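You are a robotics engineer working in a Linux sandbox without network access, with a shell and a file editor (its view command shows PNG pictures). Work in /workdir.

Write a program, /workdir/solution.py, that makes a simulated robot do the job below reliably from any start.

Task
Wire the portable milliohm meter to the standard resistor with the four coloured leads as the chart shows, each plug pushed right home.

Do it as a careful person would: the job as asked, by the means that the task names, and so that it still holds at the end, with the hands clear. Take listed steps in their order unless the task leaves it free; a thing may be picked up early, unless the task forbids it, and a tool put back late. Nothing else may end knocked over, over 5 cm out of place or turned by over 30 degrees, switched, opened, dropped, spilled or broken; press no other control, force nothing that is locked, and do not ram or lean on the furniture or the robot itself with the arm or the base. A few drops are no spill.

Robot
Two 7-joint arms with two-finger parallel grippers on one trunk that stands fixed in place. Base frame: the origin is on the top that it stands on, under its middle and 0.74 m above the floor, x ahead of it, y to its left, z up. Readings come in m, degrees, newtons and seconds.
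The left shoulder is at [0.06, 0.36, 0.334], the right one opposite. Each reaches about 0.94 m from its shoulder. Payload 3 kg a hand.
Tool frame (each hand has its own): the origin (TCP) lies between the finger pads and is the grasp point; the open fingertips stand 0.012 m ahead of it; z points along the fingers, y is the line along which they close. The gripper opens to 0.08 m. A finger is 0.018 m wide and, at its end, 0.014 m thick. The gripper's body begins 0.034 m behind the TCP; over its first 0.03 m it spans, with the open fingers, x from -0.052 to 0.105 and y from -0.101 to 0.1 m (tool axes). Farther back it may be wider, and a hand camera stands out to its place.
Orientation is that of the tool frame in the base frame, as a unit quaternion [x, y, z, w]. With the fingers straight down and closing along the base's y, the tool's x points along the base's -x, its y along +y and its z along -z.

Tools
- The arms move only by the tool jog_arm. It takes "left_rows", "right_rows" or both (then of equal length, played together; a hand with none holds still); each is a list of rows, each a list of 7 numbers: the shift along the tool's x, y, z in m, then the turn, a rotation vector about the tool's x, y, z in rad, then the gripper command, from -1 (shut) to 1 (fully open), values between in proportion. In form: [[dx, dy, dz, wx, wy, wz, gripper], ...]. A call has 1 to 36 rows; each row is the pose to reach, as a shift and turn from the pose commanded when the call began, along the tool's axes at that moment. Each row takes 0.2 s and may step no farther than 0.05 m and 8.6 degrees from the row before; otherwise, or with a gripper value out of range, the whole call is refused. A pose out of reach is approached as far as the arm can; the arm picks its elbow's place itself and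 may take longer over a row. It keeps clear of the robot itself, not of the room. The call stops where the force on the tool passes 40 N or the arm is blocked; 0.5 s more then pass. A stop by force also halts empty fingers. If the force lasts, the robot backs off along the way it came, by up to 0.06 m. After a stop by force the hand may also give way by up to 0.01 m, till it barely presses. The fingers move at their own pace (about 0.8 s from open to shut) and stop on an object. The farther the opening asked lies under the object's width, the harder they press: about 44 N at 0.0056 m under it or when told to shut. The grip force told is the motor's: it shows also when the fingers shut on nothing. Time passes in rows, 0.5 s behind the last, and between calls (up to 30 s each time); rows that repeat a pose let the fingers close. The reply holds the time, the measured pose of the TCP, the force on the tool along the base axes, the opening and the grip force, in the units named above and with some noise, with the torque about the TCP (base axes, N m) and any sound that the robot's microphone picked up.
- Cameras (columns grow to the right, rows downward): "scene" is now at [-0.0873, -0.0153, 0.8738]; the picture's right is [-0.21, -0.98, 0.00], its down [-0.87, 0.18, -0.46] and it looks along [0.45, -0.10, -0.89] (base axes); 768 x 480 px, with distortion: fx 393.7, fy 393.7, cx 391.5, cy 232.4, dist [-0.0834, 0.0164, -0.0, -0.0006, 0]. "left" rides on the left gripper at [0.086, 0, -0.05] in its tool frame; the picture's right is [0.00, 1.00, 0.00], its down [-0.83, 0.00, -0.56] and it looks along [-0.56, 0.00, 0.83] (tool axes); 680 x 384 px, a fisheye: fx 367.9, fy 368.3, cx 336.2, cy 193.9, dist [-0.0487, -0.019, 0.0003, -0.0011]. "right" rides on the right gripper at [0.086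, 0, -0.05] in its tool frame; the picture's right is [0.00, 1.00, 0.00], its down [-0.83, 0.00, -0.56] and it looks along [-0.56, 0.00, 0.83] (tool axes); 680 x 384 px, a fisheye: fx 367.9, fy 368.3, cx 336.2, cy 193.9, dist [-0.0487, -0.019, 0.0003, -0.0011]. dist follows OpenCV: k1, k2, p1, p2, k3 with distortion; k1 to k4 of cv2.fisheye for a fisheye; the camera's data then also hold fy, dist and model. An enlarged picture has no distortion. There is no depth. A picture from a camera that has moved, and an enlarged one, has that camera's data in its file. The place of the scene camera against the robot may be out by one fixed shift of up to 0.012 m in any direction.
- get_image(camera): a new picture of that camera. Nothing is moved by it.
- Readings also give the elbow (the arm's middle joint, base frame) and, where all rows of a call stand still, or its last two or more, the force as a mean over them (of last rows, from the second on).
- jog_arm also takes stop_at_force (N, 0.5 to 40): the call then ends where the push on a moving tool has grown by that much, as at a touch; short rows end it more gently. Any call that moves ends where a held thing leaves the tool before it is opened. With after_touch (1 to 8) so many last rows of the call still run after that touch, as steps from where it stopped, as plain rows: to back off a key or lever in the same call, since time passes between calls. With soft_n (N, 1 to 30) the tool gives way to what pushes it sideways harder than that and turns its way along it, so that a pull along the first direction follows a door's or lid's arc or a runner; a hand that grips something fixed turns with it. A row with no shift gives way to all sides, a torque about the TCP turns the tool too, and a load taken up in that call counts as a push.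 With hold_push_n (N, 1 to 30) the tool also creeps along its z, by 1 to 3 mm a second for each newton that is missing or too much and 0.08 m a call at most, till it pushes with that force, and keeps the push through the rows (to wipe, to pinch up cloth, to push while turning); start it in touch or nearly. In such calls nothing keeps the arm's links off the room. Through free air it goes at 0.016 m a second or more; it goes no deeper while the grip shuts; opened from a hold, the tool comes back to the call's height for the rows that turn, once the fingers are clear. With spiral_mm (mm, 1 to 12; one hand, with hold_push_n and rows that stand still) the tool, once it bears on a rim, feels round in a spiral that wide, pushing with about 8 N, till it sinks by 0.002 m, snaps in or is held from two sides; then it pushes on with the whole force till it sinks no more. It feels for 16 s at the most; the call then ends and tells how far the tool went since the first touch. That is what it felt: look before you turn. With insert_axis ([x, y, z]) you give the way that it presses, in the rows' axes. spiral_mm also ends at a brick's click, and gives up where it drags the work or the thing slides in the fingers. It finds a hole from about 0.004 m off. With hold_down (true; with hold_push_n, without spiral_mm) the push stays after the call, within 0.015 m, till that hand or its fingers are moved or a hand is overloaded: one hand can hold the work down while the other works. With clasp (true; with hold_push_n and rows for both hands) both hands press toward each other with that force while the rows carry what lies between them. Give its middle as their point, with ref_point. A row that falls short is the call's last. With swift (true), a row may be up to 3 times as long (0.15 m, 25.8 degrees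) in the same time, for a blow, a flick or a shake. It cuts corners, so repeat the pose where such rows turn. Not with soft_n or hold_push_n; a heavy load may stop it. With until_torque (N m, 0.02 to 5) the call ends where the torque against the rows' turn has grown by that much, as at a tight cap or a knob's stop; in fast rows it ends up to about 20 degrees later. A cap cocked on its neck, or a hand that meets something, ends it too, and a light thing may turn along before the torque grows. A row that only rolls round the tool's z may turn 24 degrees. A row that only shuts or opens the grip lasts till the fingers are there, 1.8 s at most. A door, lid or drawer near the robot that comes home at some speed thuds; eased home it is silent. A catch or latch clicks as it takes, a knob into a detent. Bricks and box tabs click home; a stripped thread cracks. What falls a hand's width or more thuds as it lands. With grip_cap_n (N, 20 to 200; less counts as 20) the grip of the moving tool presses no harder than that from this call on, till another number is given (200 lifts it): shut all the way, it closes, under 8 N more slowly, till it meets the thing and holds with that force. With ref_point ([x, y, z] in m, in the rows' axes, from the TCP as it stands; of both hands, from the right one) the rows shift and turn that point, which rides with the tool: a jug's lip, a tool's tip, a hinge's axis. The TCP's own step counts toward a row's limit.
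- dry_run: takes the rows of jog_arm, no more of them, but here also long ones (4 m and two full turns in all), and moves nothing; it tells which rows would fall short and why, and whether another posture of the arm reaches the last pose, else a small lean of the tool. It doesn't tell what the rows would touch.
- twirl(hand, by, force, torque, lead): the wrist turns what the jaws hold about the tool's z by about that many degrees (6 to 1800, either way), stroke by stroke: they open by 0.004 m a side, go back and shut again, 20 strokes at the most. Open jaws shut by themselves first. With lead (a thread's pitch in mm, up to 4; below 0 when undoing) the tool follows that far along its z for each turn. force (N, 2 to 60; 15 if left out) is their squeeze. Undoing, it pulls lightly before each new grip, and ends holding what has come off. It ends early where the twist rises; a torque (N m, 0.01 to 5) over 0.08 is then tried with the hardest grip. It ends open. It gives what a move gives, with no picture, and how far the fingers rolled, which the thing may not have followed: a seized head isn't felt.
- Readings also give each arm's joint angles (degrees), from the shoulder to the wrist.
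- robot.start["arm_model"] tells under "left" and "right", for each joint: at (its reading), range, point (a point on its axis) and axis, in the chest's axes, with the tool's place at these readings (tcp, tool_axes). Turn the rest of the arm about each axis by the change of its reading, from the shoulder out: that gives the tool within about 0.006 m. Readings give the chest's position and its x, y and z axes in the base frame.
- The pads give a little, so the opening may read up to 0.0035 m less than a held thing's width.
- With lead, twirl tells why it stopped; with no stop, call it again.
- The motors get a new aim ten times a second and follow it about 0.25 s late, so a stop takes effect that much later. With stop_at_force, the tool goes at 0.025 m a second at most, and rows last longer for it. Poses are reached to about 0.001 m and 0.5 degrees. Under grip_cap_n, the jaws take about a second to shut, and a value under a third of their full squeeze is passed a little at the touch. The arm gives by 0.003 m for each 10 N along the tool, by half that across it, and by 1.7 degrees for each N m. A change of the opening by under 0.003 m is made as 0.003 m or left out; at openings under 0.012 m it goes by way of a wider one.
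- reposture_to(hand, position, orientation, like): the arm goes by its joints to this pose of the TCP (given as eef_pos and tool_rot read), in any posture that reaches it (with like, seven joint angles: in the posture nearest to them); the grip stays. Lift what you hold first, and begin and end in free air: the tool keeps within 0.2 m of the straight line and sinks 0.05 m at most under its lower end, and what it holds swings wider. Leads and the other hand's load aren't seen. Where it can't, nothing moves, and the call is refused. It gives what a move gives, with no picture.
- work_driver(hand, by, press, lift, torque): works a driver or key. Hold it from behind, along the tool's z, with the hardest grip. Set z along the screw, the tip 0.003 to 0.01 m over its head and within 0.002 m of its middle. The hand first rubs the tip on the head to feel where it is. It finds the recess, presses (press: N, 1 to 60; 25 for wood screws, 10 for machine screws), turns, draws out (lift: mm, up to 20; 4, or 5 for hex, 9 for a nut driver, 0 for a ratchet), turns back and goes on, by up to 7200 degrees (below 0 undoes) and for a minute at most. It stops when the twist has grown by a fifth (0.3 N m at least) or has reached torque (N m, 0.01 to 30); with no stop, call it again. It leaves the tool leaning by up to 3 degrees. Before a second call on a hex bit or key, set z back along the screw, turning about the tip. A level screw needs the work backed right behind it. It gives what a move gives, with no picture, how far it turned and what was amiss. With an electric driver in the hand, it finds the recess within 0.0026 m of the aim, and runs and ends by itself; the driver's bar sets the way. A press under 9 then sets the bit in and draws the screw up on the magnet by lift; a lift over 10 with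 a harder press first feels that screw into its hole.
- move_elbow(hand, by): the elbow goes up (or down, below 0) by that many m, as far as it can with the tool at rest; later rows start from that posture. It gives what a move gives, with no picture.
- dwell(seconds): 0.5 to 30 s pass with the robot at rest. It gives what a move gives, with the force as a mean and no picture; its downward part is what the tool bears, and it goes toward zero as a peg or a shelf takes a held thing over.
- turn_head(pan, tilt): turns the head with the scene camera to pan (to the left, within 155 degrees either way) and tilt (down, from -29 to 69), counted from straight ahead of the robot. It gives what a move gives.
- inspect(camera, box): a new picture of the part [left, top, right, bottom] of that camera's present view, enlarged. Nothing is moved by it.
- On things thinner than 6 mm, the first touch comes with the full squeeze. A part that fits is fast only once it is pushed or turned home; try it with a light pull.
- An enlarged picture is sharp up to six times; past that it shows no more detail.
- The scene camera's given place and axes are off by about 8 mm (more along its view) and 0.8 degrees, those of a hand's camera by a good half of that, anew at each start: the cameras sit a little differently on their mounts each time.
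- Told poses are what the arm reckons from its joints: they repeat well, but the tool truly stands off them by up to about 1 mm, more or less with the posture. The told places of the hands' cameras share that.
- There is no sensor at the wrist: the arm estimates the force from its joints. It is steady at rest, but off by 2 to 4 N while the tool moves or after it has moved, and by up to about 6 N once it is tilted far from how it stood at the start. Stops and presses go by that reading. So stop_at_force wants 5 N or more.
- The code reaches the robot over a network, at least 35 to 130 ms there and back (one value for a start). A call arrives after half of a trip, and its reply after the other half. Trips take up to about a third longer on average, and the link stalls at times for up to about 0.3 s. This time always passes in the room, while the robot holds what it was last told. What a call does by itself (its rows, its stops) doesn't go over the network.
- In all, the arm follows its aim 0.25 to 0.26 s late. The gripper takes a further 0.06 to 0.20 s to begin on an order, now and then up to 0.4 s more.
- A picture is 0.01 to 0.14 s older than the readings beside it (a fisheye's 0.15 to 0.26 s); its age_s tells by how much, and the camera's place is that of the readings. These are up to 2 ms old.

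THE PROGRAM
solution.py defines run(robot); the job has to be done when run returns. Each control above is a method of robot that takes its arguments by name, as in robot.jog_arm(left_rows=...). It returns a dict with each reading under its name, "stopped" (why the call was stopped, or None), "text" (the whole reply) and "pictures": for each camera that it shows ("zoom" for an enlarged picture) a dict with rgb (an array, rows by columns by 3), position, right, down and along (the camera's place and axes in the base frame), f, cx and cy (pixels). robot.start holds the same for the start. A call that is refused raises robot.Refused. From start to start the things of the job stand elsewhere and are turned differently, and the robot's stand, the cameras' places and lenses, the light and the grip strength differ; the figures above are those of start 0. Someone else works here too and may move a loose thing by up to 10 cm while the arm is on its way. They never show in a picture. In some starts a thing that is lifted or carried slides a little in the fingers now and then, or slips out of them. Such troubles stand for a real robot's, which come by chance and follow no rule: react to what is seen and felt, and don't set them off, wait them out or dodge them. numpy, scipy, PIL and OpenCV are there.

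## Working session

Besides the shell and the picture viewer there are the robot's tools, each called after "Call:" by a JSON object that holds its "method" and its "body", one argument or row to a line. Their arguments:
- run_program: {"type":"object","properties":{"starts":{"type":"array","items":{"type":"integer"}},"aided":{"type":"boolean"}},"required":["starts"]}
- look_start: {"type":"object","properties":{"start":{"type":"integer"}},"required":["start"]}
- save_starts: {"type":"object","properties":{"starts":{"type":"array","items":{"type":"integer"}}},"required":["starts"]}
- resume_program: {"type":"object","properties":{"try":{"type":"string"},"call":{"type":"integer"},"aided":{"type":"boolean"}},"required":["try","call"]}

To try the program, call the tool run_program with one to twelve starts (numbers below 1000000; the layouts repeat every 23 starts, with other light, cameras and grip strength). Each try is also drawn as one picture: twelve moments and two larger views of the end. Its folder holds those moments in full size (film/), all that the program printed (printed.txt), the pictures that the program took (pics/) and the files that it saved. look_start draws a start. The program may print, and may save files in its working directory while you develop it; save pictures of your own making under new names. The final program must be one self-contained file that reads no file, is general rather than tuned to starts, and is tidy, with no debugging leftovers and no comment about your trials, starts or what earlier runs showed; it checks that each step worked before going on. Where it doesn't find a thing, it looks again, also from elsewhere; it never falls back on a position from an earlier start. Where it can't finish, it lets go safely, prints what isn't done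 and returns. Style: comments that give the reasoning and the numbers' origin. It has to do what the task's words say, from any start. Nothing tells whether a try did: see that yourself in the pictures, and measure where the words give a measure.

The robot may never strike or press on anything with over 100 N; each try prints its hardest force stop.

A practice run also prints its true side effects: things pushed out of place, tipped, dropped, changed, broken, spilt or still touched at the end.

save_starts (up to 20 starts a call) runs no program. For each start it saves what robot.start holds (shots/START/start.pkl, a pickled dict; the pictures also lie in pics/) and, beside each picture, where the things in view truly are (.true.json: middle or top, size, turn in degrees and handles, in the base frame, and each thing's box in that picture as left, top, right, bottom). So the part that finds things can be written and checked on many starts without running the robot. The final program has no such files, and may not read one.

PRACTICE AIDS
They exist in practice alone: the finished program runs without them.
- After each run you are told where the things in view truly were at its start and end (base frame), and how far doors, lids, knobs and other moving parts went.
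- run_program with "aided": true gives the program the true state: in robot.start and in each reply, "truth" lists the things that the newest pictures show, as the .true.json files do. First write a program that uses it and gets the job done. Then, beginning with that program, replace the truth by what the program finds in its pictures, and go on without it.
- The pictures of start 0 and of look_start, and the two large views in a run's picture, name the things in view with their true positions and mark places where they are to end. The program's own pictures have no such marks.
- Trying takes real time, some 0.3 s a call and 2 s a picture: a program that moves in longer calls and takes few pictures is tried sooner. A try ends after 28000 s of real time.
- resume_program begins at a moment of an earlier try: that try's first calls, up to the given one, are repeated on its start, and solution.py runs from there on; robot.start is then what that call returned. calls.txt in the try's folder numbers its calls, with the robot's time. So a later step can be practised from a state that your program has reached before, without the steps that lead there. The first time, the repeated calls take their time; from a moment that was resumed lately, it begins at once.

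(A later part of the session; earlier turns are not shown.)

```bash
cd /workdir && cat dev/sum.sh && cat dev/wrap.py && for s in 0 5 19 13 21; do echo "=== $s"; grep -E "Setback|Not done|TOW|SWEEP|NO SNAP|MOVED|OUT|=====|STOP|stopped" runs/013_start$s/printed.txt | cut -c1-200 | head -70; done
```

```text
#!/bin/bash
# usage: sum.sh NNN  -> one line per plug
cd /workdir
for d in runs/$1_start*; do echo "--- $d"; grep "=====\|^SEEN\|^LEFT\|^Setb\|^NO \|^REFUSED\|^Traceback\|Error\|^Not done\|^WALL\|^TOW\|^SWEEP\|^MOVED\|^OUT" $d/printed.txt | sed -E 's/array//g; s/ +/ /g; s/[()]//g; s/\x27//g; s/\[ /[/g; s/ \]/]/g' | uniq | tr '\n' ';' | sed 's/=====/\n/g' | cut -c1-${2:-420}; echo; done


# ======================= practice-only wrapper =======================
import pickle, time, traceback, os, sys
np.set_printoptions(precision=4, suppress=True, linewidth=220)
class Spy:
    def __init__(s, robot):
        s.r = robot; s.start = robot.start; s.Refused = robot.Refused; s.n = 0; s.t0 = time.time()
        s.truth = robot.start.get('truth'); s.state = {k: v for k, v in robot.start.items() if k not in ('pictures', 'truth')}
    def __getattr__(s, name):
        def call(**k):
            f = sys._getframe(1); tag = ''
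            while f is not None and not tag:
                if isinstance(f.f_locals.get('self'), Job): tag = f.f_code.co_name
                f = f.f_back
            t = time.time()
            try: r = getattr(s.r, name)(**k)
            except s.Refused as e:
                print('REFUSED', name, tag, str(e)[:200], {a: b for a, b in k.items() if 'rows' not in a}); raise
            if name != 'dry_run': s.n += 1
            if 'left_eef_pos' in r: s.state.update({a: b for a, b in r.items() if a not in ('pictures', 'truth')})
            head = '#%d %s/%s t=%s w=%.0f' % (s.n, tag, name[:4], s.state.get('t'), time.time() - s.t0)
            if name in ('jog_arm', 'reposture_to'):
                for h in ('left', 'right'):
                    if h + '_rows' in k or k.get('hand') == h:
                        ex = [l[:150] for l in r['text'].split('\n') if l.startswith(('heard', 'the ', 'stopped')) or 'short' in l]
                        print(head, h[0], len(k.get(h + '_rows', [])), {a: b for a, b in k.items() if a.endswith(('force', '_n', 'mm'))} or '', r[h + '_eef_pos'], 'F', r[h + '_contact_force'], 'w', r[h + '_width'], 'q', [round(v) for v in r[h + '_joint angles']], ex or '')
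            elif name == 'dry_run':
                print(head, r['text'][:160].replace('\n', ' | '))
            elif name in ('get_image', 'inspect'):
                s.truth = r.get('truth')
                p = dict(list(r['pictures'].values())[0])
                f = 'x%03d_%s_%s' % (s.n, k['camera'], tag)
                cv2.imwrite(f + '.png', p['rgb'][:, :, ::-1])
                p.pop('rgb')
                arm = ARMS.get(k['camera']); b = JOBS[0].bench if JOBS else None
                pickle.dump(dict(pic=p, truth=s.truth, state=dict(s.state), mount=arm.mount if arm else np.zeros(6), mounts={h: a.mount for h, a in ARMS.items()}, bench=dict(vars(b)) if b else None), open(f + '.pkl', 'wb'))
                print(head, f)
                if s.truth and NOW and tag not in ('calibrate', 'find_kit'):
                    print('      T', ' | '.join('%s %d %d' % (t['centre'], wrap(t['yaw'] + 90), t['tilt']) for t in s.truth if t['name'].startswith(NOW[0] + ' ban')))
            else:
                print(head, r.get('stopped'))
            return r
        return call
ARMS = {}; JOBS = []; NOW = []
def _hook(cls, name, before=None, after=None):
    old = getattr(cls, name)
    def new(me, *a, **k):
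        if before: before(me, *a)
        out = old(me, *a, **k)
        if after: after(me, *a)
        return out
    setattr(cls, name, new)
_hook(Arm, '__init__', after=lambda me, *a: ARMS.__setitem__(me.side, me))
_hook(Job, '__init__', after=lambda me, *a: JOBS.append(me))
_hook(Job, 'connect', before=lambda me, colour, *a: NOW.insert(0, colour))
_run = run
def run(robot):
    global SPY
    SPY = Spy(robot)
    try:
        _run(SPY)
    except Exception:
        print(traceback.format_exc())
    print('WALL %.0f SIM %s' % (time.time() - SPY.t0, SPY.state.get('t'))); print(' ' * 3000)
=== 0
===== yellow U+ left
#54 push_home/jog_ t=81.6 w=144 l 7 {'stop_at_force': 12.0} [0.2922, 0.0719, 0.0953] F [-0.3, -1.7, 2.7] w 0.0112 q [42, 16, -2, 138, 30, 65, -163] ['heard: snap', "stopped in row 7 (left hand): the f
#76 take/jog_ t=111.4 w=189 l 4 {'stop_at_force': 8.0} [0.4137, 0.3795, 0.018] F [-2.6, -1.9, 3.5] w 0.0245 q [9, 29, 2, 136, -41, 61, -11] ["stopped in row 4 (left hand): the force on the tool change
===== yellow P1 left
#90 enter/jog_ t=130.2 w=264 l 8 {'stop_at_force': 6.0} [0.2973, -0.1209, 0.1084] F [-1.4, -1.4, 0.6] w 0.0109 q [65, 28, -9, 115, 35, 62, -147] ["stopped in row 8 (left hand): the force on the tool c
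#91 push_home/jog_ t=132.2 w=270 l 8 {'stop_at_force': 12.0} [0.2972, -0.1209, 0.1029] F [-0.8, -1.5, -0.2] w 0.0109 q [64, 28, -9, 115, 35, 62, -147] ["stopped in row 7 (left hand): the force on the 
===== green P2 right
#137 push_home/jog_ t=199.9 w=398 r 7 {'stop_at_force': 12.0} [0.3001, -0.2002, 0.0958] F [0.9, 1.8, 0.3] w 0.0109 q [53, 14, -28, 146, 25, 71, -176] ['heard: snap', "stopped in row 7 (right hand): th
===== green U- right
#173 enter/jog_ t=254.1 w=503 r 9 {'stop_at_force': 6.0} [0.2925, 0.0271, 0.1071] F [1.0, 0.7, -4.2] w 0.0109 q [62, 24, -15, 124, 38, 72, -159] ["stopped in row 9 (right hand): the force on the tool 
#174 push_home/jog_ t=255.9 w=511 r 7 {'stop_at_force': 12.0} [0.2929, 0.0271, 0.1023] F [-1.0, -0.1, -1.2] w 0.0109 q [61, 25, -14, 123, 39, 73, -159] ["stopped in row 6 (right hand): the force on th
SWEEP I- 2 [  0.3144  -0.0178   0.0814 -89.9708   0.    ] [  0.2324  -0.0178   0.0814 -89.9708   0.    ]
#193 sweep/jog_ t=287.7 w=573 l 10 {'stop_at_force': 6.0} [0.3141, -0.0174, 0.085] F [0.9, -1.1, -0.2] w 0.0 q [15, 18, 37, 145, -28, 23, -14] ["stopped in row 10 (left hand): the force on the tool ch
SWEEP I- 2 [  0.2504  -0.0178   0.0814 -89.9708   0.    ] [  0.3324  -0.0177   0.0814 -89.9708   0.    ]
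#208 sweep/jog_ t=318.5 w=624 l 17 {'stop_at_force': 10.0} [0.2636, -0.0175, 0.081] F [0.3, -0.7, 0.0] w 0.0 q [16, 16, 40, 149, -30, 21, -7] ['stopped in row 4 (left hand): the force on the tool pass
SWEEP I- 2 [  0.3144  -0.0178   0.0814 -89.9708   0.    ] [  0.2324  -0.0178   0.0814 -89.9708   0.    ]
#221 sweep/jog_ t=342.6 w=649 l 10 {'stop_at_force': 6.0} [0.3148, -0.0185, 0.0846] F [0.1, -2.1, 1.5] w 0.0 q [14, 18, 37, 144, -28, 23, -14] ["stopped in row 10 (left hand): the force on the tool ch
===== black C2 right
#250 enter/jog_ t=388.5 w=766 r 9 {'stop_at_force': 6.0} [0.3567, -0.2001, 0.1061] F [2.1, 0.7, -0.6] w 0.0112 q [48, 13, -26, 141, 21, 68, -174] ["stopped in row 9 (right hand): the force on the tool
#251 push_home/jog_ t=390.4 w=773 r 8 {'stop_at_force': 12.0} [0.3567, -0.2001, 0.0996] F [-0.3, -1.6, 0.5] w 0.0112 q [48, 14, -25, 141, 21, 67, -175] ["stopped in row 7 (right hand): the force on th
SWEEP I- 2 [  0.3144  -0.0178   0.0814 -89.9708   0.    ] [  0.2324  -0.0178   0.0814 -89.9708   0.    ]
#270 sweep/jog_ t=425.0 w=826 l 10 {'stop_at_force': 6.0} [0.3148, -0.0179, 0.0848] F [0.8, -1.1, 0.3] w 0.0 q [15, 18, 37, 145, -27, 23, -14] ["stopped in row 10 (left hand): the force on the tool ch
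SWEEP I- 2 [  0.2504  -0.0178   0.0814 -89.9708   0.    ] [  0.3324  -0.0177   0.0814 -89.9708   0.    ]
SWEEP I- 2 [  0.3144  -0.0178   0.0814 -89.9708   0.    ] [  0.2324  -0.0178   0.0814 -89.9708   0.    ]
#298 sweep/jog_ t=482.2 w=932 l 10 {'stop_at_force': 6.0} [0.3147, -0.0183, 0.0847] F [0.3, -0.9, 0.5] w 0.0 q [14, 18, 38, 144, -28, 23, -15] ["stopped in row 10 (left hand): the force on the tool ch
===== black I- right
#328 push_home/jog_ t=530.3 w=1107 r 7 {'stop_at_force': 12.0} [0.2881, -0.0177, 0.0994] F [-0.6, 1.3, -0.8] w 0.0112 q [61, 21, -16, 131, 37, 69, -162] ["stopped in row 7 (right hand): the force on t
===== red I+ left
#367 push_home/jog_ t=584.4 w=1275 l 7 {'stop_at_force': 12.0} [0.2925, 0.1171, 0.0953] F [0.1, -0.7, 2.0] w 0.0109 q [44, 12, -8, 145, 28, 62, -166] ['heard: snap', "stopped in row 7 (left hand): the
TOW Plug 8.3 [0.282 0.308 0.006] left 25.0 43.0
===== red C1 left
#421 enter/jog_ t=660.5 w=1497 l 9 {'stop_at_force': 6.0} [0.3572, -0.1205, 0.1051] F [0.8, 0.2, 0.1] w 0.0112 q [54, 39, -8, 98, 36, 81, -151] ["stopped in row 9 (left hand): the force on the tool ch
#422 push_home/jog_ t=662.4 w=1507 l 8 {'stop_at_force': 12.0} [0.3571, -0.1206, 0.0991] F [4.3, 0.9, -0.9] w 0.0112 q [54, 40, -7, 98, 36, 80, -151] ["stopped in row 7 (left hand): the force on the t
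=== 5
TOW Plug 11.4 [0.121 0.185 0.006] left -25.0 50.0
===== yellow U+ left
#71 enter/jog_ t=117.2 w=195 l 9 {'stop_at_force': 6.0} [0.2421, -0.0775, 0.1036] F [2.5, 1.3, -0.1] w 0.0112 q [49, 24, 7, 125, 36, 63, -149] ["stopped in row 9 (left hand): the force on the tool cha
#72 push_home/jog_ t=119.2 w=201 l 7 {'stop_at_force': 12.0} [0.2423, -0.0777, 0.0984] F [2.8, 1.0, 0.4] w 0.0112 q [49, 25, 7, 124, 36, 63, -149] ["stopped in row 7 (left hand): the force on the tool
Setback: the left arm fell short of its goal
Setback: the left arm fell short of its goal
Setback: the left arm fell short of its goal
Setback: the left arm fell short of its goal
===== yellow P1 left
#157 enter/jog_ t=242.6 w=387 l 9 {'stop_at_force': 6.0} [0.2485, -0.2705, 0.1054] F [1.5, 1.9, 2.9] w 0.0112 q [50, 51, 16, 81, 30, 75, -131] ["stopped in row 9 (left hand): the force on the tool cha
#158 push_home/jog_ t=244.8 w=393 l 7 {'stop_at_force': 12.0} [0.2483, -0.2707, 0.0995] F [2.6, 1.9, 2.0] w 0.0112 q [50, 52, 16, 81, 29, 75, -131] ["stopped in row 7 (left hand): the force on the too
===== green P2 right
#196 push_home/jog_ t=301.9 w=503 r 7 {'stop_at_force': 12.0} [0.2483, -0.3503, 0.0949] F [0.5, -0.2, 3.7] w 0.0112 q [31, 0, -29, 164, 2, 60, -180] ['heard: snap', "stopped in row 7 (right hand): the
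===== green U- right
#233 push_home/jog_ t=359.2 w=634 r 7 {'stop_at_force': 12.0} [0.2414, -0.1231, 0.094] F [-1.0, 1.9, 4.9] w 0.0112 q [49, 11, -10, 149, 32, 65, -168] ['heard: snap', "stopped in row 7 (right hand): th
Setback: the left arm fell short of its goal
Setback: the left arm fell short of its goal
Setback: the left arm fell short of its goal
Setback: the left arm fell short of its goal
Setback: the left arm fell short of its goal
Setback: the left arm fell short of its goal
Setback: the left arm fell short of its goal
Setback: the left arm fell short of its goal
Setback: the left arm fell short of its goal
Setback: the left arm fell short of its goal
Setback: the left arm fell short of its goal
Setback: the left arm fell short of its goal
Setback: the left arm fell short of its goal
Setback: the left arm fell short of its goal
Setback: the left arm fell short of its goal
#448 take/jog_ t=682.6 w=1024 l 4 {'stop_at_force': 8.0} [0.3091, 0.2143, 0.0198] F [2.5, 2.4, 3.5] w 0.0241 q [7, 28, 13, 141, 11, 60, 11] ["stopped in row 4 (left hand): the force on the tool change
Setback: something is in the way at the red lead
#468 take/jog_ t=708.3 w=1061 l 4 {'stop_at_force': 8.0} [0.3106, 0.2127, 0.0185] F [1.9, 0.7, 4.3] w 0.0241 q [9, 25, 15, 144, 2, 54, 10] ["stopped in row 4 (left hand): the force on the tool changed
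===== red I+ left
#483 push_home/jog_ t=731.8 w=1144 l 7 {'stop_at_force': 12.0} [0.2452, -0.0332, 0.0981] F [0.5, 2.1, 2.4] w 0.0112 q [42, 23, 10, 128, 35, 66, -154] ['heard: snap', "stopped in row 7 (left hand): the
TOW Plug 4.4 [0.289 0.122 0.006] left 0.0 0.0
===== red C1 left
#537 enter/jog_ t=814.7 w=1332 l 9 {'stop_at_force': 6.0} [0.3073, -0.2702, 0.1052] F [2.3, 2.4, 1.7] w 0.0112 q [54, 58, 5, 66, 36, 88, -134] ["stopped in row 9 (left hand): the force on the tool cha
#538 push_home/jog_ t=816.6 w=1340 l 7 {'stop_at_force': 12.0} [0.3076, -0.2708, 0.1005] F [1.3, 2.9, 2.2] w 0.0112 q [54, 59, 5, 66, 36, 88, -134] ["stopped in row 6 (left hand): the force on the too
Not done: the black lead does not join I- and C2.
=== 19
===== yellow U+ left
#54 push_home/jog_ t=86.5 w=143 l 7 {'stop_at_force': 12.0} [0.2416, -0.0777, 0.0948] F [1.5, 2.6, -1.8] w 0.0115 q [45, 25, 12, 126, 34, 60, -148] ['heard: snap', "stopped in row 7 (left hand): the f
Setback: the fingers did not close on the yellow lead alone
===== yellow P1 left
#114 push_home/jog_ t=173.8 w=303 l 8 {'stop_at_force': 12.0} [0.2497, -0.2705, 0.0978] F [1.6, 0.9, -2.1] w 0.0115 q [50, 52, 17, 80, 30, 76, -131] ["stopped in row 7 (left hand): the force on the to
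===== green P2 right
#160 push_home/jog_ t=240.2 w=428 r 7 {'stop_at_force': 12.0} [0.2492, -0.3501, 0.1001] F [1.1, -0.4, 1.7] w 0.0111 q [32, -5, -32, 166, -2, 58, -177] ["stopped in row 6 (right hand): the force on the
Setback: the fingers did not close on the green lead alone
#205 take/jog_ t=306.2 w=526 r 4 {'stop_at_force': 8.0} [0.3246, -0.6505, 0.0183] F [-4.4, 0.0, 1.0] w 0.0241 q [-3, 27, -30, 150, -122, 35, 3] ["stopped in row 4 (right hand): the force on the tool c
===== green U- right
#220 push_home/jog_ t=330.1 w=607 r 7 {'stop_at_force': 12.0} [0.2454, -0.1221, 0.1006] F [2.5, 0.5, 1.0] w 0.0111 q [53, 6, -13, 152, 30, 60, -165] ["stopped in row 6 (right hand): the force on the t
Setback: the left arm fell short of its goal
Setback: the left arm fell short of its goal
Setback: the left arm fell short of its goal
Setback: the left arm fell short of its goal
Setback: the left arm fell short of its goal
Setback: the left arm fell short of its goal
Setback: the left arm fell short of its goal
Setback: the left arm fell short of its goal
Setback: the left arm fell short of its goal
Setback: the left arm fell short of its goal
Setback: the left arm fell short of its goal
Setback: the left arm fell short of its goal
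Setback: the left arm fell short of its goal
Setback: the left arm fell short of its goal
Setback: the left arm fell short of its goal
Setback: the left arm fell short of its goal
===== red I+ left
#449 enter/jog_ t=668.6 w=1055 l 9 {'stop_at_force': 6.0} [0.2419, -0.0324, 0.1038] F [0.7, 4.2, -3.1] w 0.0115 q [42, 19, 12, 133, 34, 60, -151] ["stopped in row 9 (left hand): the force on the tool 
#450 push_home/jog_ t=670.5 w=1062 l 8 {'stop_at_force': 12.0} [0.242, -0.0331, 0.0988] F [2.4, 1.5, -4.0] w 0.0115 q [42, 20, 12, 132, 33, 60, -151] ["stopped in row 6 (left hand): the force on the t
===== red C1 left
#490 push_home/jog_ t=736.4 w=1253 l 7 {'stop_at_force': 12.0} [0.3064, -0.2705, 0.096] F [0.6, 1.1, -4.9] w 0.0115 q [49, 56, 15, 72, 26, 79, -131] ["stopped in row 6 (left hand): the force on the to
Setback: the left arm fell short of its goal
Not done: the black lead does not join I- and C2.
=== 13
===== yellow U+ left
#53 enter/jog_ t=80.6 w=129 l 9 {'stop_at_force': 6.0} [0.2911, 0.0725, 0.1051] F [0.9, -1.2, -1.4] w 0.0112 q [52, 13, -11, 140, 31, 64, -163] ["stopped in row 9 (left hand): the force on the tool ch
#54 push_home/jog_ t=82.5 w=135 l 7 {'stop_at_force': 12.0} [0.2917, 0.0723, 0.0995] F [0.5, -0.4, -1.3] w 0.0109 q [52, 15, -11, 140, 31, 64, -163] ["stopped in row 7 (left hand): the force on the to
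#77 take/jog_ t=114.3 w=185 l 4 {'stop_at_force': 8.0} [0.4036, 0.3233, 0.0186] F [-0.1, -0.7, 3.5] w 0.0238 q [7, 29, 2, 133, -7, 61, -2] ["stopped in row 4 (left hand): the force on the tool changed
Setback: the fingers did not close on the yellow lead alone
#99 take/jog_ t=142.0 w=234 l 4 {'stop_at_force': 8.0} [0.3862, 0.3134, 0.018] F [-0.3, 0.3, 4.8] w 0.0241 q [13, 29, 7, 137, -34, 63, -7] ["stopped in row 4 (left hand): the force on the tool changed
===== yellow P1 left
#113 enter/jog_ t=161.7 w=305 l 8 {'stop_at_force': 6.0} [0.3006, -0.1199, 0.1059] F [0.1, -0.3, 2.4] w 0.0109 q [60, 32, -7, 110, 38, 71, -150] ["stopped in row 8 (left hand): the force on the tool c
#114 push_home/jog_ t=163.6 w=311 l 7 {'stop_at_force': 12.0} [0.3003, -0.1202, 0.0994] F [-0.1, -1.0, 1.0] w 0.0109 q [60, 32, -7, 110, 38, 70, -150] ["stopped in row 7 (left hand): the force on the 
===== green P2 right
#159 enter/jog_ t=228.9 w=440 r 8 {'stop_at_force': 6.0} [0.2983, -0.2025, 0.1118] F [1.6, 2.0, 0.7] w 0.0112 q [38, 4, -13, 152, 19, 63, -170] ["stopped in row 5 (right hand): the force on the tool c
#168 push_home/jog_ t=236.2 w=466 r 7 {'stop_at_force': 12.0} [0.298, -0.2008, 0.1002] F [0.5, 1.0, -1.0] w 0.0109 q [37, 7, -12, 151, 20, 62, -171] ["stopped in row 6 (right hand): the force on the t
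===== green U- right
#205 enter/jog_ t=291.3 w=585 r 8 {'stop_at_force': 6.0} [0.2902, 0.0264, 0.1098] F [0.4, 0.0, -1.4] w 0.0112 q [65, 21, -16, 128, 38, 66, -158] ["stopped in row 7 (right hand): the force on the tool 
===== black C2 right
#250 enter/jog_ t=350.3 w=718 r 8 {'stop_at_force': 6.0} [0.358, -0.2008, 0.106] F [-1.1, -0.7, 0.4] w 0.0109 q [34, 18, -13, 135, 19, 76, -174] ["stopped in row 8 (right hand): the force on the tool 
#251 push_home/jog_ t=352.2 w=725 r 7 {'stop_at_force': 12.0} [0.358, -0.2013, 0.1005] F [1.9, 3.0, -3.4] w 0.0109 q [33, 18, -13, 135, 19, 75, -174] ["stopped in row 6 (right hand): the force on the 
===== black I- right
#288 enter/jog_ t=407.0 w=877 r 9 {'stop_at_force': 6.0} [0.2919, -0.0187, 0.1046] F [0.6, 4.3, -0.8] w 0.0109 q [60, 22, -16, 129, 38, 75, -163] ["stopped in row 9 (right hand): the force on the tool
#289 push_home/jog_ t=409.0 w=886 r 8 {'stop_at_force': 12.0} [0.2919, -0.0186, 0.0981] F [2.4, 4.0, -3.0] w 0.0109 q [59, 23, -16, 128, 38, 74, -164] ["stopped in row 7 (right hand): the force on the
===== red I+ left
#327 push_home/jog_ t=461.9 w=1023 l 7 {'stop_at_force': 12.0} [0.2915, 0.1167, 0.0983] F [-1.6, -0.2, 3.1] w 0.0112 q [44, 11, -8, 145, 27, 62, -165] ["stopped in row 7 (left hand): the force on the 
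NO SNAP [ 0.8 -0.2  1.9]
NO SNAP [-0.8  0.2 -0.6]
Setback: the plug does not go home in socket I+
Setback: the fingers did not close on the red lead alone
===== red I+ left
#403 enter/jog_ t=568.2 w=1351 l 9 {'stop_at_force': 6.0} [0.2918, 0.1171, 0.1068] F [0.2, -0.3, 1.5] w 0.0109 q [40, 12, -6, 143, 27, 67, -166] ["stopped in row 9 (left hand): the force on the tool c
#404 push_home/jog_ t=570.0 w=1361 l 8 {'stop_at_force': 12.0} [0.2917, 0.1167, 0.1007] F [0.3, 0.3, -0.4] w 0.0109 q [40, 13, -5, 142, 27, 66, -166] ["stopped in row 6 (left hand): the force on the t
Setback: something is in the way at the red lead
Setback: the fingers did not close on the red lead alone
Setback: something is in the way at the red lead
Setback: the fingers did not close on the red lead alone
TOW Plug 12.4 [0.486 0.319 0.006] left 0.0 0.0
Setback: the fingers did not close on the red lead alone
Setback: something is in the way at the red lead
Not done: the red lead does not join I+ and C1.
=== 21
#39 take/jog_ t=63.1 w=75 l 4 {'stop_at_force': 8.0} [0.1165, 0.1982, 0.0165] F [-0.8, -1.9, 0.8] w 0.0242 q [20, 21, 24, 165, 26, 42, 7] ["stopped in row 4 (left hand): the force on the tool changed 
===== yellow U+ left
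#54 push_home/jog_ t=83.8 w=144 l 7 {'stop_at_force': 12.0} [0.2424, -0.0775, 0.095] F [-1.4, -1.2, 1.8] w 0.0112 q [46, 24, 11, 126, 33, 59, -148] ['heard: snap', "stopped in row 7 (left hand): the f
===== yellow P1 left
===== green P2 right
#123 connect/jog_ t=179.3 w=309 r 16  [0.1088, -0.6973, 0.1476] F [1.4, -1.4, 1.4] w 0.0 q [-10, -8, -53, 160, -70, 61, -28] ['stopped in row 4 (right hand): the held thing left the tool; the commande
Setback: the right arm stopped in row 4 (right hand): the held thing left the tool; the commanded pose is now the measured one
===== green P2 right
#162 enter/jog_ t=229.9 w=427 r 9 {'stop_at_force': 6.0} [0.2483, -0.3496, 0.1056] F [1.0, 0.0, -3.3] w 0.0112 q [60, -4, -60, 164, -3, 63, -176] ["stopped in row 9 (right hand): the force on the tool
#163 push_home/jog_ t=231.5 w=432 r 7 {'stop_at_force': 12.0} [0.2489, -0.3497, 0.101] F [2.3, -0.1, -1.5] w 0.0112 q [61, -2, -60, 163, 0, 62, -178] ["stopped in row 5 (right hand): the force on the 
===== green U- right
#200 enter/jog_ t=282.9 w=615 r 8 {'stop_at_force': 6.0} [0.2419, -0.122, 0.1069] F [2.5, -0.8, 0.6] w 0.0114 q [52, 7, -13, 151, 31, 64, -166] ["stopped in row 6 (right hand): the force on the tool c
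#208 enter/jog_ t=288.0 w=637 r 9 {'stop_at_force': 6.0} [0.2421, -0.1208, 0.1084] F [1.4, -0.5, -0.8] w 0.0114 q [51, 7, -12, 150, 31, 64, -166] ["stopped in row 6 (right hand): the force on the tool
#216 enter/jog_ t=293.1 w=658 r 9 {'stop_at_force': 6.0} [0.242, -0.1236, 0.1097] F [2.9, -0.5, -0.7] w 0.0114 q [50, 6, -11, 151, 30, 64, -166] ["stopped in row 5 (right hand): the force on the tool 
#224 enter/jog_ t=298.2 w=681 r 8 {'stop_at_force': 6.0} [0.2405, -0.122, 0.1088] F [2.7, -0.5, 0.6] w 0.0114 q [48, 8, -10, 149, 31, 67, -166] ["stopped in row 5 (right hand): the force on the tool c
#232 enter/jog_ t=303.5 w=707 r 8 {'stop_at_force': 6.0} [0.2425, -0.1217, 0.1082] F [0.8, -0.5, -0.4] w 0.0114 q [48, 9, -10, 149, 31, 67, -167] ["stopped in row 6 (right hand): the force on the tool
Setback: the green plug did not find socket U-
MOVED ['I+', 'I-', 'U-'] [ 0.2682 -0.0976  0.0038]
===== green U- right
#272 enter/jog_ t=366.0 w=902 r 9 {'stop_at_force': 6.0} [0.242, -0.1225, 0.1063] F [1.7, -1.7, -0.6] w 0.0112 q [49, 5, -9, 152, 30, 60, -164] ["stopped in row 9 (right hand): the force on the tool c
#273 push_home/jog_ t=367.7 w=910 r 7 {'stop_at_force': 12.0} [0.2425, -0.1221, 0.1006] F [2.3, -1.3, 0.7] w 0.0112 q [49, 6, -9, 152, 30, 60, -165] ["stopped in row 6 (right hand): the force on the t
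NO SNAP [ 1.  -0.1  2. ]
NO SNAP [ 0.8  0.4 -0.7]
Setback: the plug does not go home in socket U-
Setback: the fingers did not close on the green lead alone
===== green U- right
Setback: the green plug or socket U- cannot be seen
===== green U- right
#394 push_home/jog_ t=550.9 w=1643 r 7 {'stop_at_force': 12.0} [0.2371, -0.1204, 0.0991] F [2.3, 0.6, -4.9] w 0.0114 q [65, 2, -22, 157, 30, 51, -162] ["stopped in row 6 (right hand): the force on the
TOW Plug 9.0 [ 0.288 -0.496  0.006] right 12.0 25.0
Setback: something is in the way at the black lead
===== black C2 right
#471 push_home/jog_ t=663.6 w=1886 r 7 {'stop_at_force': 12.0} [0.3069, -0.3492, 0.0948] F [3.1, -1.3, -0.6] w 0.0112 q [-39, 15, 39, 149, -7, 71, -172] ['heard: snap', "stopped in row 7 (right hand):
Setback: the left arm fell short of its goal
Setback: the left arm fell short of its goal
MOVED ['I+', 'I-'] [ 0.2684 -0.0953 -0.3637]
TOW Cord 18.9 [ 0.419 -0.908  0.006] right 0.0 0.0
#517 take/jog_ t=729.2 w=2185 r 4 {'stop_at_force': 8.0} [0.4191, -0.907, 0.0259] F [3.3, -1.0, -0.8] w 0.0242 q [-26, 52, -34, 99, 41, 42, 9] ['stopped in row 3 (right hand): the force on the tool pa
Setback: something is in the way at the black lead
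Setback: the left arm fell short of its goal
Setback: the left arm fell short of its goal
TOW Cord 20.5 [ 0.496 -0.866  0.006] right 0.0 0.0
#557 approach/jog_ t=783.1 w=2419 r 4  [0.4958, -0.8666, 0.0724] F [-0.1, 0.4, 4.0] w 0.0299 q [-18, 49, -36, 97, 38, 47, 19] ['stopped in row 4 (right hand): the force on the tool passed its limit at
Setback: the right arm stopped in row 4 (right hand): the force on the tool passed its limit at 140 N (the readings are from after the stop); the commanded pose is now the measured one
Setback: the left arm fell short of its goal
Setback: the left arm fell short of its goal
TOW Cord 18.9 [ 0.421 -0.822  0.006] right 0.0 0.0
Setback: the fingers did not close on the black lead alone
Setback: the left arm fell short of its goal
Setback: the left arm fell short of its goal
MOVED ['I+', 'I-'] [ 0.2659 -0.0964 -0.2315]
===== red I+ left
#646 connect/jog_ t=903.0 w=2978 l 19  [0.3317, 0.1858, 0.1867] F [-2.6, -1.4, -0.2] w 0.0 q [1, -11, 10, 159, 53, 67, 32] ['heard: thud', 'stopped in row 5 (left hand): the held thing left the tool; 
Setback: the left arm stopped in row 5 (left hand): the held thing left the tool; the commanded pose is now the measured one
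===== red I+ left
#680 enter/jog_ t=946.8 w=3214 l 8 {'stop_at_force': 6.0} [0.2425, -0.0304, 0.1087] F [-1.7, -2.4, 0.2] w 0.0114 q [41, 20, 11, 131, 35, 65, -153] ["stopped in row 4 (left hand): the force on the tool
#688 enter/jog_ t=952.1 w=3253 l 8 {'stop_at_force': 6.0} [0.2422, -0.0289, 0.1096] F [-1.0, -1.9, 0.8] w 0.0114 q [40, 20, 12, 131, 34, 65, -152] ["stopped in row 4 (left hand): the force on the tool
#697 push_home/jog_ t=960.4 w=3310 l 7 {'stop_at_force': 12.0} [0.2428, -0.0316, 0.0936] F [-0.1, -2.1, 0.7] w 0.0114 q [38, 23, 14, 130, 33, 64, -153] ['heard: snap', "stopped in row 7 (left hand): t
Setback: the left arm fell short of its goal
Setback: the left arm fell short of its goal
TOW Plug 4.0 [0.422 0.062 0.006] left 0.0 0.0
===== red C1 left
Setback: the left arm fell short of its goal
Not done: the black lead does not join I- and C2.
```

```bash
cd /workdir && cat src/10_geometry.py src/40_arms.py src/50_bench.py src/55_grasps.py
```

```text
import itertools

import cv2
import numpy as np
from scipy.optimize import least_squares
from scipy.spatial.transform import Rotation

UP = np.array([0.0, 0.0, 1.0])

# The chart: lead colour -> (socket of the meter, socket of the resistor).
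CHART = {"red": ("I+", "C1"), "yellow": ("U+", "P1"), "green": ("U-", "P2"), "black": ("I-", "C2")}

# Sizes of the parts (m), measured in enlarged pictures. A panel's frame has its origin in the
# panel's middle, x toward the top of its lettering and y to the reader's left.
PANEL_HEIGHT = 0.068
BOARD_HEIGHT = 0.012
PANEL_HALF = {"meter": (0.070, 0.105), "resistor": (0.070, 0.075)}
SOCKETS = {
    "I+": ("meter", "red", (-0.035, 0.0675)),
    "U+": ("meter", "yellow", (-0.035, 0.0225)),
    "U-": ("meter", "green", (-0.035, -0.0225)),
    "I-": ("meter", "black", (-0.035, -0.0675)),
    "C1": ("resistor", "brass", (0.030, 0.040)),
    "P1": ("resistor", "brass", (-0.028, 0.040)),
    "C2": ("resistor", "brass", (0.030, -0.040)),
    "P2": ("resistor", "brass", (-0.028, -0.040)),
}
COLLAR_RADIUS = 0.0093
COLLAR_HEIGHT = PANEL_HEIGHT + 0.0004


# ---------------------------------------------------------------------------- geometry

def unit(vector):
    vector = np.asarray(vector, float)
    return vector / np.linalg.norm(vector, axis=-1, keepdims=True)


def heading(yaw):
    """The level unit vector of a direction given in degrees from x toward y."""
    yaw = np.radians(yaw)
    return np.stack([np.cos(yaw), np.sin(yaw), np.zeros_like(yaw)], -1)


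def yaw_of(vector):
    return float(np.degrees(np.arctan2(vector[1], vector[0])))


def wrap(angle, middle=0.0):
    return (angle - middle + 180.0) % 360.0 - 180.0 + middle


def turn2d(yaw):
    cos, sin, _ = heading(yaw)
    return np.array([[cos, -sin], [sin, cos]])


def on_panel(pose, local, height=COLLAR_HEIGHT):
    """Base-frame points of panel-frame points, for a panel at pose (x, y, yaw)."""
    flat = np.asarray(local) @ turn2d(pose[2]).T + pose[:2]
    return np.concatenate([flat, np.full(flat.shape[:-1] + (1,), height)], -1)


def ramp(value, low, high):
    return np.clip((value - low) / (high - low), 0.0, 1.0)


def level_grid(middle, half, step, height, yaw=0.0):
    """A raster of points on a level plane: rows run along its x, columns along its y."""
    along_x, along_y = (np.arange(-round(h / step), round(h / step) + 1) * step for h in half)
    local = np.stack(np.meshgrid(along_x, along_y, indexing="ij"), -1)
    return on_panel(np.array([middle[0], middle[1], yaw]), local, height).astype(np.float32)


class View:
    """A picture with its camera. mount is that camera's error (shift, turn) in its own axes."""

    def __init__(self, picture, mount=np.zeros(6)):
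        self.picture, self.mount = picture, mount
        self.rgb = np.asarray(picture["rgb"], np.float32)
        told = np.column_stack([picture["right"], picture["down"], picture["along"]])
        self.origin = np.asarray(picture["position"]) + told @ mount[:3]
        self.axes = told @ Rotation.from_rotvec(mount[3:]).as_matrix()
        self.focal = np.array([picture["f"], picture.get("fy", picture["f"])])
        self.centre = np.array([picture["cx"], picture["cy"]])
        self.size = np.array(self.rgb.shape[1::-1])
        self.colours = {}

    def project(self, points):
        local = (np.asarray(points) - self.origin) @ self.axes
        flat = local[..., :2] / np.maximum(local[..., 2:], 1e-4)
        model, dist = self.picture.get("model"), self.picture.get("dist")
        if dist is not None:
            radius = np.maximum(np.hypot(flat[..., :1], flat[..., 1:]), 1e-9)
            if model == "fisheye":
                angle = np.arctan(radius)
                flat = flat * (angle / radius * np.polyval([*dist[::-1], 1.0], angle * angle))
            else:
                # The tangential terms come to less than a pixel.
                flat = flat * np.polyval([dist[4], dist[1], dist[0], 1.0], radius * radius)
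        return flat * self.focal + self.centre

    def shows(self, points, margin=2):
        pixels = self.project(points)
        return np.all((pixels > margin) & (pixels < self.size - 1 - margin), -1)

    def sample(self, points, image=None):
        """The picture's (or image's) values at base-frame points; 0 outside the picture."""
        image = self.rgb if image is None else image
        pixels = np.clip(self.project(points), -9, 9999).astype(np.float32)
        values = cv2.remap(image, pixels.reshape(len(pixels), -1, 2), None, cv2.INTER_LINEAR)
        return values.reshape(pixels.shape[:-1] + image.shape[2:])


# ---------------------------------------------------------------------------- arms

# A hand's pose is (x, y, z, yaw, tilt): the TCP, the direction toward which the hand leans, and
# by how many degrees. The fingers always close along a level line. With a tilt above 0 the
# camera is on the upper side.
DOWN = np.diag([-1.0, 1.0, -1.0])
CAMERA_PLACE = np.array([0.086, 0.0, -0.05])
CAMERA_SIGHT = unit([-0.56, 0.0, 0.83])
CAMERA_DOWN_TILT = 34.0
FULL_OPENING = 0.08
# A little under the limits of a row, since the commanded pose is known only as it is measured.
ROW_STEP = 0.045
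ROW_TURN = 8.0
# 22 rows turn by under 180 degrees, where a rotation vector is still unambiguous.
CALL_ROWS = 22
# Wrist to shoulder (m): the elbow meets its stops at 0.21 and 0.72.
LEAST_STRETCH, EASY_STRETCH, MOST_STRETCH = 0.222, 0.29, 0.69


def block(xs, ys, zs):
    """Points at most 15 mm apart that fill a box."""
    ticks = [np.linspace(low, high, 2 + int((high - low) / 0.015)) for low, high in (xs, ys, zs)]
    return np.array(list(itertools.product(*ticks)))


# The hand's bulk in the tool frame: the fingers opened for a plug, the gripper's body, the box
# behind it, the camera and the wrist.
HULL = np.concatenate([
    block((-0.008, 0.008), (-0.026, 0.026), (-0.034, 0.011)),
    block((-0.022, 0.022), (-0.101, 0.101), (-0.107, -0.035)),
    block((-0.052, -0.022), (-0.030, 0.030), (-0.082, -0.046)),
    block((0.022, 0.0965), (-0.025, 0.025), (-0.083, -0.0503)),
    block((-0.050, 0.050), (-0.050, 0.050), (-0.140, -0.110)),
    block((-0.070, 0.070), (-0.060, 0.060), (-0.260, -0.140))])


def tool_axes(pose):
    return Rotation.from_euler("ZY", pose[3:], degrees=True).as_matrix() @ DOWN


def pose_with(local, place, yaw, tilt):
    """The hand pose that puts the tool-frame point local at place."""
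    pose = np.array([0.0, 0.0, 0.0, yaw, tilt])
    pose[:3] = place - tool_axes(pose) @ local
    return pose


def viewpoint(target, distance, yaw, tilt):
    """The hand pose whose camera looks at target from that distance."""
    return pose_with(CAMERA_PLACE + distance * CAMERA_SIGHT, np.asarray(target), yaw, tilt)


def shifted(pose, shift):
    return pose + np.append(shift, (0.0, 0.0))


class Setback(Exception):
    """A step did not work; the caller may put things right and try again."""


class Arm:
    """One arm with its gripper and camera. Both arms share one dict of the latest readings."""

    def __init__(self, robot, readings, side):
        self.robot, self.readings, self.side = robot, readings, side
        self.sign = 1.0 if side == "left" else -1.0
        chest = np.array(readings["chest position"])
        bases = {hand: chest + robot.start["arm_model"][hand]["point"][0] for hand in ("left", "right")}
        self.base = bases[side]
        # What of the robot stands on the bench: the arms' feet and the head's mast, with their radii.
        self.columns = [(bases["left"], 0.09), (bases["right"], 0.09), (chest, 0.05)]
        self.mount = np.zeros(6)
        self.opening = FULL_OPENING
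        self.lens = robot.start["pictures"][side]
        self.heard_snap = False

    def reading(self, name):
        return np.array(self.readings[f"{self.side}_{name}"], float)

    def pose(self):
        """The measured pose. The last joint tells which whole turn its yaw is in."""
        place = self.reading("eef_pos")
        axes = Rotation.from_quat(self.reading("tool_rot")).as_matrix()
        yaw = wrap(yaw_of(axes[:, 1]) - 90.0,
                   yaw_of(place - self.base) + self.sign * self.reading("joint angles")[6])
        return np.array([*place, yaw, np.degrees(np.arctan2(-axes[:, 2] @ heading(yaw), -axes[2, 2]))])

    def is_at(self, goal):
        miss = self.pose() - goal
        return np.linalg.norm(miss[:3]) < 0.008 and np.abs(wrap(miss[3:])).max() < 3.0

    def easy_yaw(self, place, yaw):
        """That direction, in the whole turn nearest the middle of the last joint's range (-45)."""
        return wrap(yaw, yaw_of(place - self.base) - 45.0 * self.sign)

    def stretch(self, pose):
        """How far the wrist is from the shoulder in that pose, with the elbow up. The lengths
        are the arm model's: TCP to last joint, its offset from the wrist, and the upper arm."""
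        fingers = tool_axes(pose)[:, 2]
        joint = pose[:3] - 0.207 * fingers - self.base
        to_elbow = 0.32 * UP - joint
        return np.linalg.norm(joint + 0.088 * unit(to_elbow - (to_elbow @ fingers) * fingers))

    def is_cramped(self, pose):
        """Whether the hand would meet one of the columns. From 0.2 m up, the shoulders jut out."""
        points = pose[:3] + HULL @ tool_axes(pose).T
        return any(np.any(np.hypot(*(points - place).T[:2]) < radius + 0.05 * (points[:, 2] > 0.2))
                   for place, radius in self.columns)

    def can_take(self, pose):
        return LEAST_STRETCH < self.stretch(pose) < MOST_STRETCH and not self.is_cramped(pose)

    def roomy(self, pose):
        """That pose, moved until the elbow is well off its stop and the hand clear of the robot."""
        while self.stretch(pose) < EASY_STRETCH:
            pose = shifted(pose, 0.01 * heading(yaw_of(pose[:3] - self.base)))
        while self.is_cramped(pose):
            pose = shifted(pose, (0.01, 0.0, 0.0))
        return pose

    def path(self, goals, step=ROW_STEP, turn=ROW_TURN):
        poses = [self.pose()]
        for goal in goals:
            change = goal - poses[-1]
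            count = max(1.0, np.linalg.norm(change[:3]) / step, np.linalg.norm(change[3:]) / turn)
            poses += list(np.linspace(poses[-1], goal, int(np.ceil(count)) + 1)[1:])
        return poses[1:]

    def rows(self, poses):
        place = self.reading("eef_pos")
        axes = Rotation.from_quat(self.reading("tool_rot")).as_matrix()
        return [np.concatenate([(pose[:3] - place) @ axes,
                                Rotation.from_matrix(axes.T @ tool_axes(pose)).as_rotvec()])
                for pose in poses]

    def arguments(self, rows):
        grip = 2.0 * self.opening / FULL_OPENING - 1.0
        return {f"{self.side}_rows": [[*map(float, row), grip] for row in rows]}

    def jog(self, rows, **options):
        reply = self.robot.jog_arm(**self.arguments(rows), **options)
        self.readings.update(reply)
        self.heard_snap |= "snap" in reply["text"]
        return reply

    def reaches(self, *goals):
        poses = self.path(goals, 4 * ROW_STEP, 4 * ROW_TURN)
        return "every row is in reach" in self.robot.dry_run(**self.arguments(self.rows(poses)))["text"]

    def move(self, *goals, step=ROW_STEP):
        """Goes through free air by way of the goals, and checks that it has arrived."""
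        poses = self.path(goals, step)
        for part in np.array_split(poses, -(-len(poses) // CALL_ROWS)):
            if np.linalg.norm(self.rows(part[:1])[0] / ([0.05] * 3 + [0.15] * 3), np.inf) > 1.0:
                break
            stopped = self.jog(self.rows(part))["stopped"]
            if stopped:
                raise Setback(f"the {self.side} arm {stopped}")
        if not self.is_at(goals[-1]):
            raise Setback(f"the {self.side} arm fell short of its goal")

    def swing(self, goal):
        """Takes the empty hand to a high pose by its joints. Over many rows the elbow wanders;
        this puts it back on top."""
        bearing = yaw_of(goal[:3] - 0.207 * tool_axes(goal)[:, 2] - self.base)
        posture = [-self.sign * bearing, 0.0, 0.0, 135.0, 0.0, 80.0, self.sign * (goal[3] - bearing)]
        try:
            self.readings.update(self.robot.reposture_to(
                hand=self.side, position=goal[:3].tolist(), like=[float(angle) for angle in posture],
                orientation=Rotation.from_matrix(tool_axes(goal)).as_quat().tolist()))
        except self.robot.Refused:
            pass
        if not self.is_at(goal):
            self.move(goal)

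    def feel(self, goal, force, step=0.005):
        """Goes slowly toward goal; tells whether it touched something on the way."""
        return bool(self.jog(self.rows(self.path([goal], step)), stop_at_force=force)["stopped"])

    def grip(self, opening):
        """Opens or shuts the fingers where they are; gives the opening that they reach."""
        self.opening = opening
        self.jog(np.zeros((2, 6)))
        return float(self.reading("width"))

    def look(self, points=None, margin=0.0):
        """A picture from the hand's camera; enlarged, if points (with a margin in m) are given."""
        if points is None:
            return View(self.robot.get_image(camera=self.side)["pictures"][self.side], self.mount)
        axes = Rotation.from_quat(self.reading("tool_rot")).as_matrix()
        along = axes @ CAMERA_SIGHT
        wide = View({**self.lens, "position": self.reading("eef_pos") + axes @ CAMERA_PLACE,
                     "right": axes[:, 1], "down": np.cross(along, axes[:, 1]), "along": along}, self.mount)
        return View(enlarge(self.robot, self.side, wide, points, margin), self.mount)


def enlarge(robot, camera, wide, points, margin):
    """The enlarged picture of that part of the wide view which holds the points and a margin."""
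    corners = margin * np.concatenate([wide.axes.T[:2], -wide.axes.T[:2]])
    pixels = wide.project(np.reshape(points, (-1, 1, 3)) + corners).reshape(-1, 2)
    low = np.clip(pixels.min(0), 0, wide.size - 40)
    high = np.clip(pixels.max(0), low + 40, wide.size)
    return robot.inspect(camera=camera, box=[int(v) for v in (*low, *high)])["pictures"]["zoom"]


# ---------------------------------------------------------------------------- bench

# The rest of the kit in the frame of the meter as it was laid out: the board under it, and the
# chart that leans back from the board's far edge.
BOARD_MIDDLE, BOARD_HALF = (0.055, -0.090), (0.160, 0.220)
CHART_MIDDLE, CHART_HALF, CHART_HEIGHT = (0.320, -0.020), (0.097, 0.240), 0.265
SEATED_TOP = PANEL_HEIGHT + 0.042
# With the TCP this high, a held plug passes over the arches of the cords that are plugged in.
TRAVEL_HEIGHT = 0.21


class Bench:
    """What stands where on the bench, and which sockets have their plugs."""

    def __init__(self, panels):
        self.panels = dict(panels)
        self.kit = panels["meter"]
        self.seated = set()

    def socket(self, name):
        return on_panel(self.panels[SOCKETS[name][0]], SOCKETS[name][2])

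    def middle(self):
        return np.mean([self.socket(name) for name in SOCKETS], 0)

    def free(self, names):
        return [name for name in names if name not in self.seated]

    def follow(self, view, panel):
        """Takes over a panel's new pose, if the view shows its free sockets more than 2.5 mm off."""
        names = self.free(name for name in SOCKETS if SOCKETS[name][0] == panel)
        if not names:
            return

        def shift(pose):
            return max(np.linalg.norm(on_panel(pose, SOCKETS[name][2]) - self.socket(name)) for name in names)

        before = self.panels[panel]
        collars = [collar for collar in find_collars(view, before, (0.15, 0.19)) if is_bare(view, collar[0])]
        pose = min(panel_poses(collars, names, before[2]), key=shift, default=before)
        if shift(pose) > 0.0025:
            self.panels[panel] = pose

    def sockets_seen(self, view, middle, reach):
        """The sockets round middle that the view shows in their places, each with how far off it seems."""
        return {name: place - self.socket(name) for place, _ in find_collars(view, middle, (reach, reach))
                for name in SOCKETS if np.linalg.norm(place - self.socket(name)) < 0.008}

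    def bare_sockets(self, view, panel):
        return {name for name, offset in self.sockets_seen(view, self.panels[panel], 0.1).items()
                if is_bare(view, self.socket(name) + offset)}

    def beside_board(self, sign, distance):
        """The y of a line that far from the board's left (sign 1) or right edge; 0 gives its middle."""
        return on_panel(self.kit, BOARD_MIDDLE)[1] + sign * (BOARD_HALF[1] + distance)

    def height(self, points, margin=0.0, loose=()):
        """The top of whatever stands within margin of these points; loose are plugs lying about."""
        def local(pose):
            return (points[..., :2] - pose[:2]) @ turn2d(pose[2])

        def within(flat, half):
            return np.all(np.abs(flat) < np.add(half, margin), -1)

        on_chart = local(self.kit) - CHART_MIDDLE
        slope = ramp(on_chart[..., 0] + margin, -CHART_HALF[0], CHART_HALF[0] - 0.01)
        tops = [BOARD_HEIGHT * within(local(self.kit) - BOARD_MIDDLE, BOARD_HALF),
                CHART_HEIGHT * slope * within(on_chart, CHART_HALF)]
        tops += [PANEL_HEIGHT * within(local(pose), PANEL_HALF[name]) for name, pose in self.panels.items()]
        tops += [SEATED_TOP * within(points[..., :2] - self.socket(name)[:2], BODY_HALF_WIDTH)
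                 for name in self.seated]
        tops += [(plug.middle[2] + BODY_HALF_WIDTH)
                 * within(local([*plug.middle[:2], yaw_of(plug.axis)]), (BODY_HALF_LENGTH, BODY_HALF_WIDTH))
                 for plug in loose]
        return np.max(tops, 0)

    def clearance(self, pose, margin, loose=()):
        """How far the hand could sink from that pose."""
        points = pose[:3] + HULL @ tool_axes(pose).T
        return float(np.min(points[:, 2] - self.height(points, margin, loose)))

    def aloft(self, arm, pose):
        """The pose over this one in which the hand is free to travel."""
        pose = arm.roomy(shifted(pose, max(TRAVEL_HEIGHT - pose[2], 0.0) * UP))
        return shifted(pose, max(0.03 - self.clearance(pose, 0.02), 0.0) * UP)

    def travel(self, arm, *goals):
        """Lifts the hand and takes it over the goals in turn."""
        poses = [arm.pose(), *arm.path(goals, 3 * ROW_STEP, 3 * ROW_TURN)]
        arm.move(*[self.aloft(arm, pose) for pose in poses])


# ---------------------------------------------------------------------------- grasps

# A plug lying flat is taken near its rear, with the hand leaning over its cord. It then points
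# 40 degrees off the fingers, and stands upright once the hand leans that much the other way. With
# more tilt the gripper would meet the bench, with much less its camera would later meet the panel.
BEST_TILT, LEAST_TILT = 50.0, 43.0
GRASP_BACK = 0.011
GRASP_OPENING = 0.024
# Closing fingers turn a plug into line; from further askew, they also squeeze it toward their tips.
MOST_SKEW = 12.0
# Where the pads bear on a held plug (tool frame); it turns about this point when it slips.
PAD_CONTACT = np.array([-0.004, 0.0, 0.007])


class Grasp:
    """A way for an arm to take a lying plug: with that tilt, and turned by that much from leaning
    over the cord. Those that do not fit a socket serve to move the plug to a better place."""

    def __init__(self, arm, turn=0.0, tilt=BEST_TILT):
        self.arm, self.turn, self.tilt = arm, turn, tilt
        self.skew = wrap(2.0 * turn) / 2.0
        self.fits_socket = abs(turn) <= MOST_SKEW and tilt >= LEAST_TILT
        self.opening = GRASP_OPENING + 0.0006 * max(abs(self.skew) - MOST_SKEW, 0.0)

    def pose(self, plug):
        place = plug.middle - GRASP_BACK * self.fits_socket * plug.axis
        # The fingers' lowest corner (12 mm ahead of the TCP, 9 mm aside) stays 1 mm off the top.
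        place[2] += heading(self.tilt) @ (0.012, 0.009, 0.0) + 0.001 - BODY_HALF_WIDTH
        return np.array([*place, self.arm.easy_yaw(place, yaw_of(-plug.axis) + self.turn), self.tilt])

    def is_open(self, bench, plug, margin, loose=()):
        """Whether the hand can come down on the plug in this way."""
        pose = self.pose(plug)
        return (self.arm.can_take(shifted(pose, 0.04 * UP))
                and bench.clearance(pose, margin + (self.opening - GRASP_OPENING) / 2, loose) > 0.001)

    def cost(self, plug):
        """Lowest for a straight grasp that fits a socket, well within the arm's reach."""
        stretch = self.arm.stretch(shifted(self.pose(plug), 0.04 * UP))
        detour = (BEST_TILT - self.tilt) / 5 if self.fits_socket else 3.5 + self.tilt / 50 + abs(wrap(self.turn)) / 360
        return detour + abs(self.skew) / 10 + 30 * max(0.26 - stretch, 0.0) + 10 * max(stretch - 0.5, 0.0)

    def holding(self, colour):
        """The plug in the tool frame, as it lies in the fingers once they have turned it into line."""
        lying = Plug(colour, np.zeros(3), np.eye(3))
        pose = self.pose(lying)
        pose[3] -= self.skew
        return lying.into(pose[:3], tool_axes(pose))


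def all_grasps(arms):
    return [Grasp(arm, flip + skew, tilt) for arm, flip, skew, tilt in itertools.product(
        arms, (0.0, 180.0), (0.0, -MOST_SKEW, MOST_SKEW, -25.0, 25.0, -40.0, 40.0), (BEST_TILT, LEAST_TILT, 25.0, 0.0))]


def pitch_of(held):
    """The angle between a held plug and the fingers."""
    return float(np.degrees(np.arctan2(held.axis[0], held.axis[2])))


def turned_in_hand(held, angle):
    turn = Rotation.from_euler("y", angle, degrees=True).as_matrix()
    return held.out_of(PAD_CONTACT - turn @ PAD_CONTACT, turn)
```

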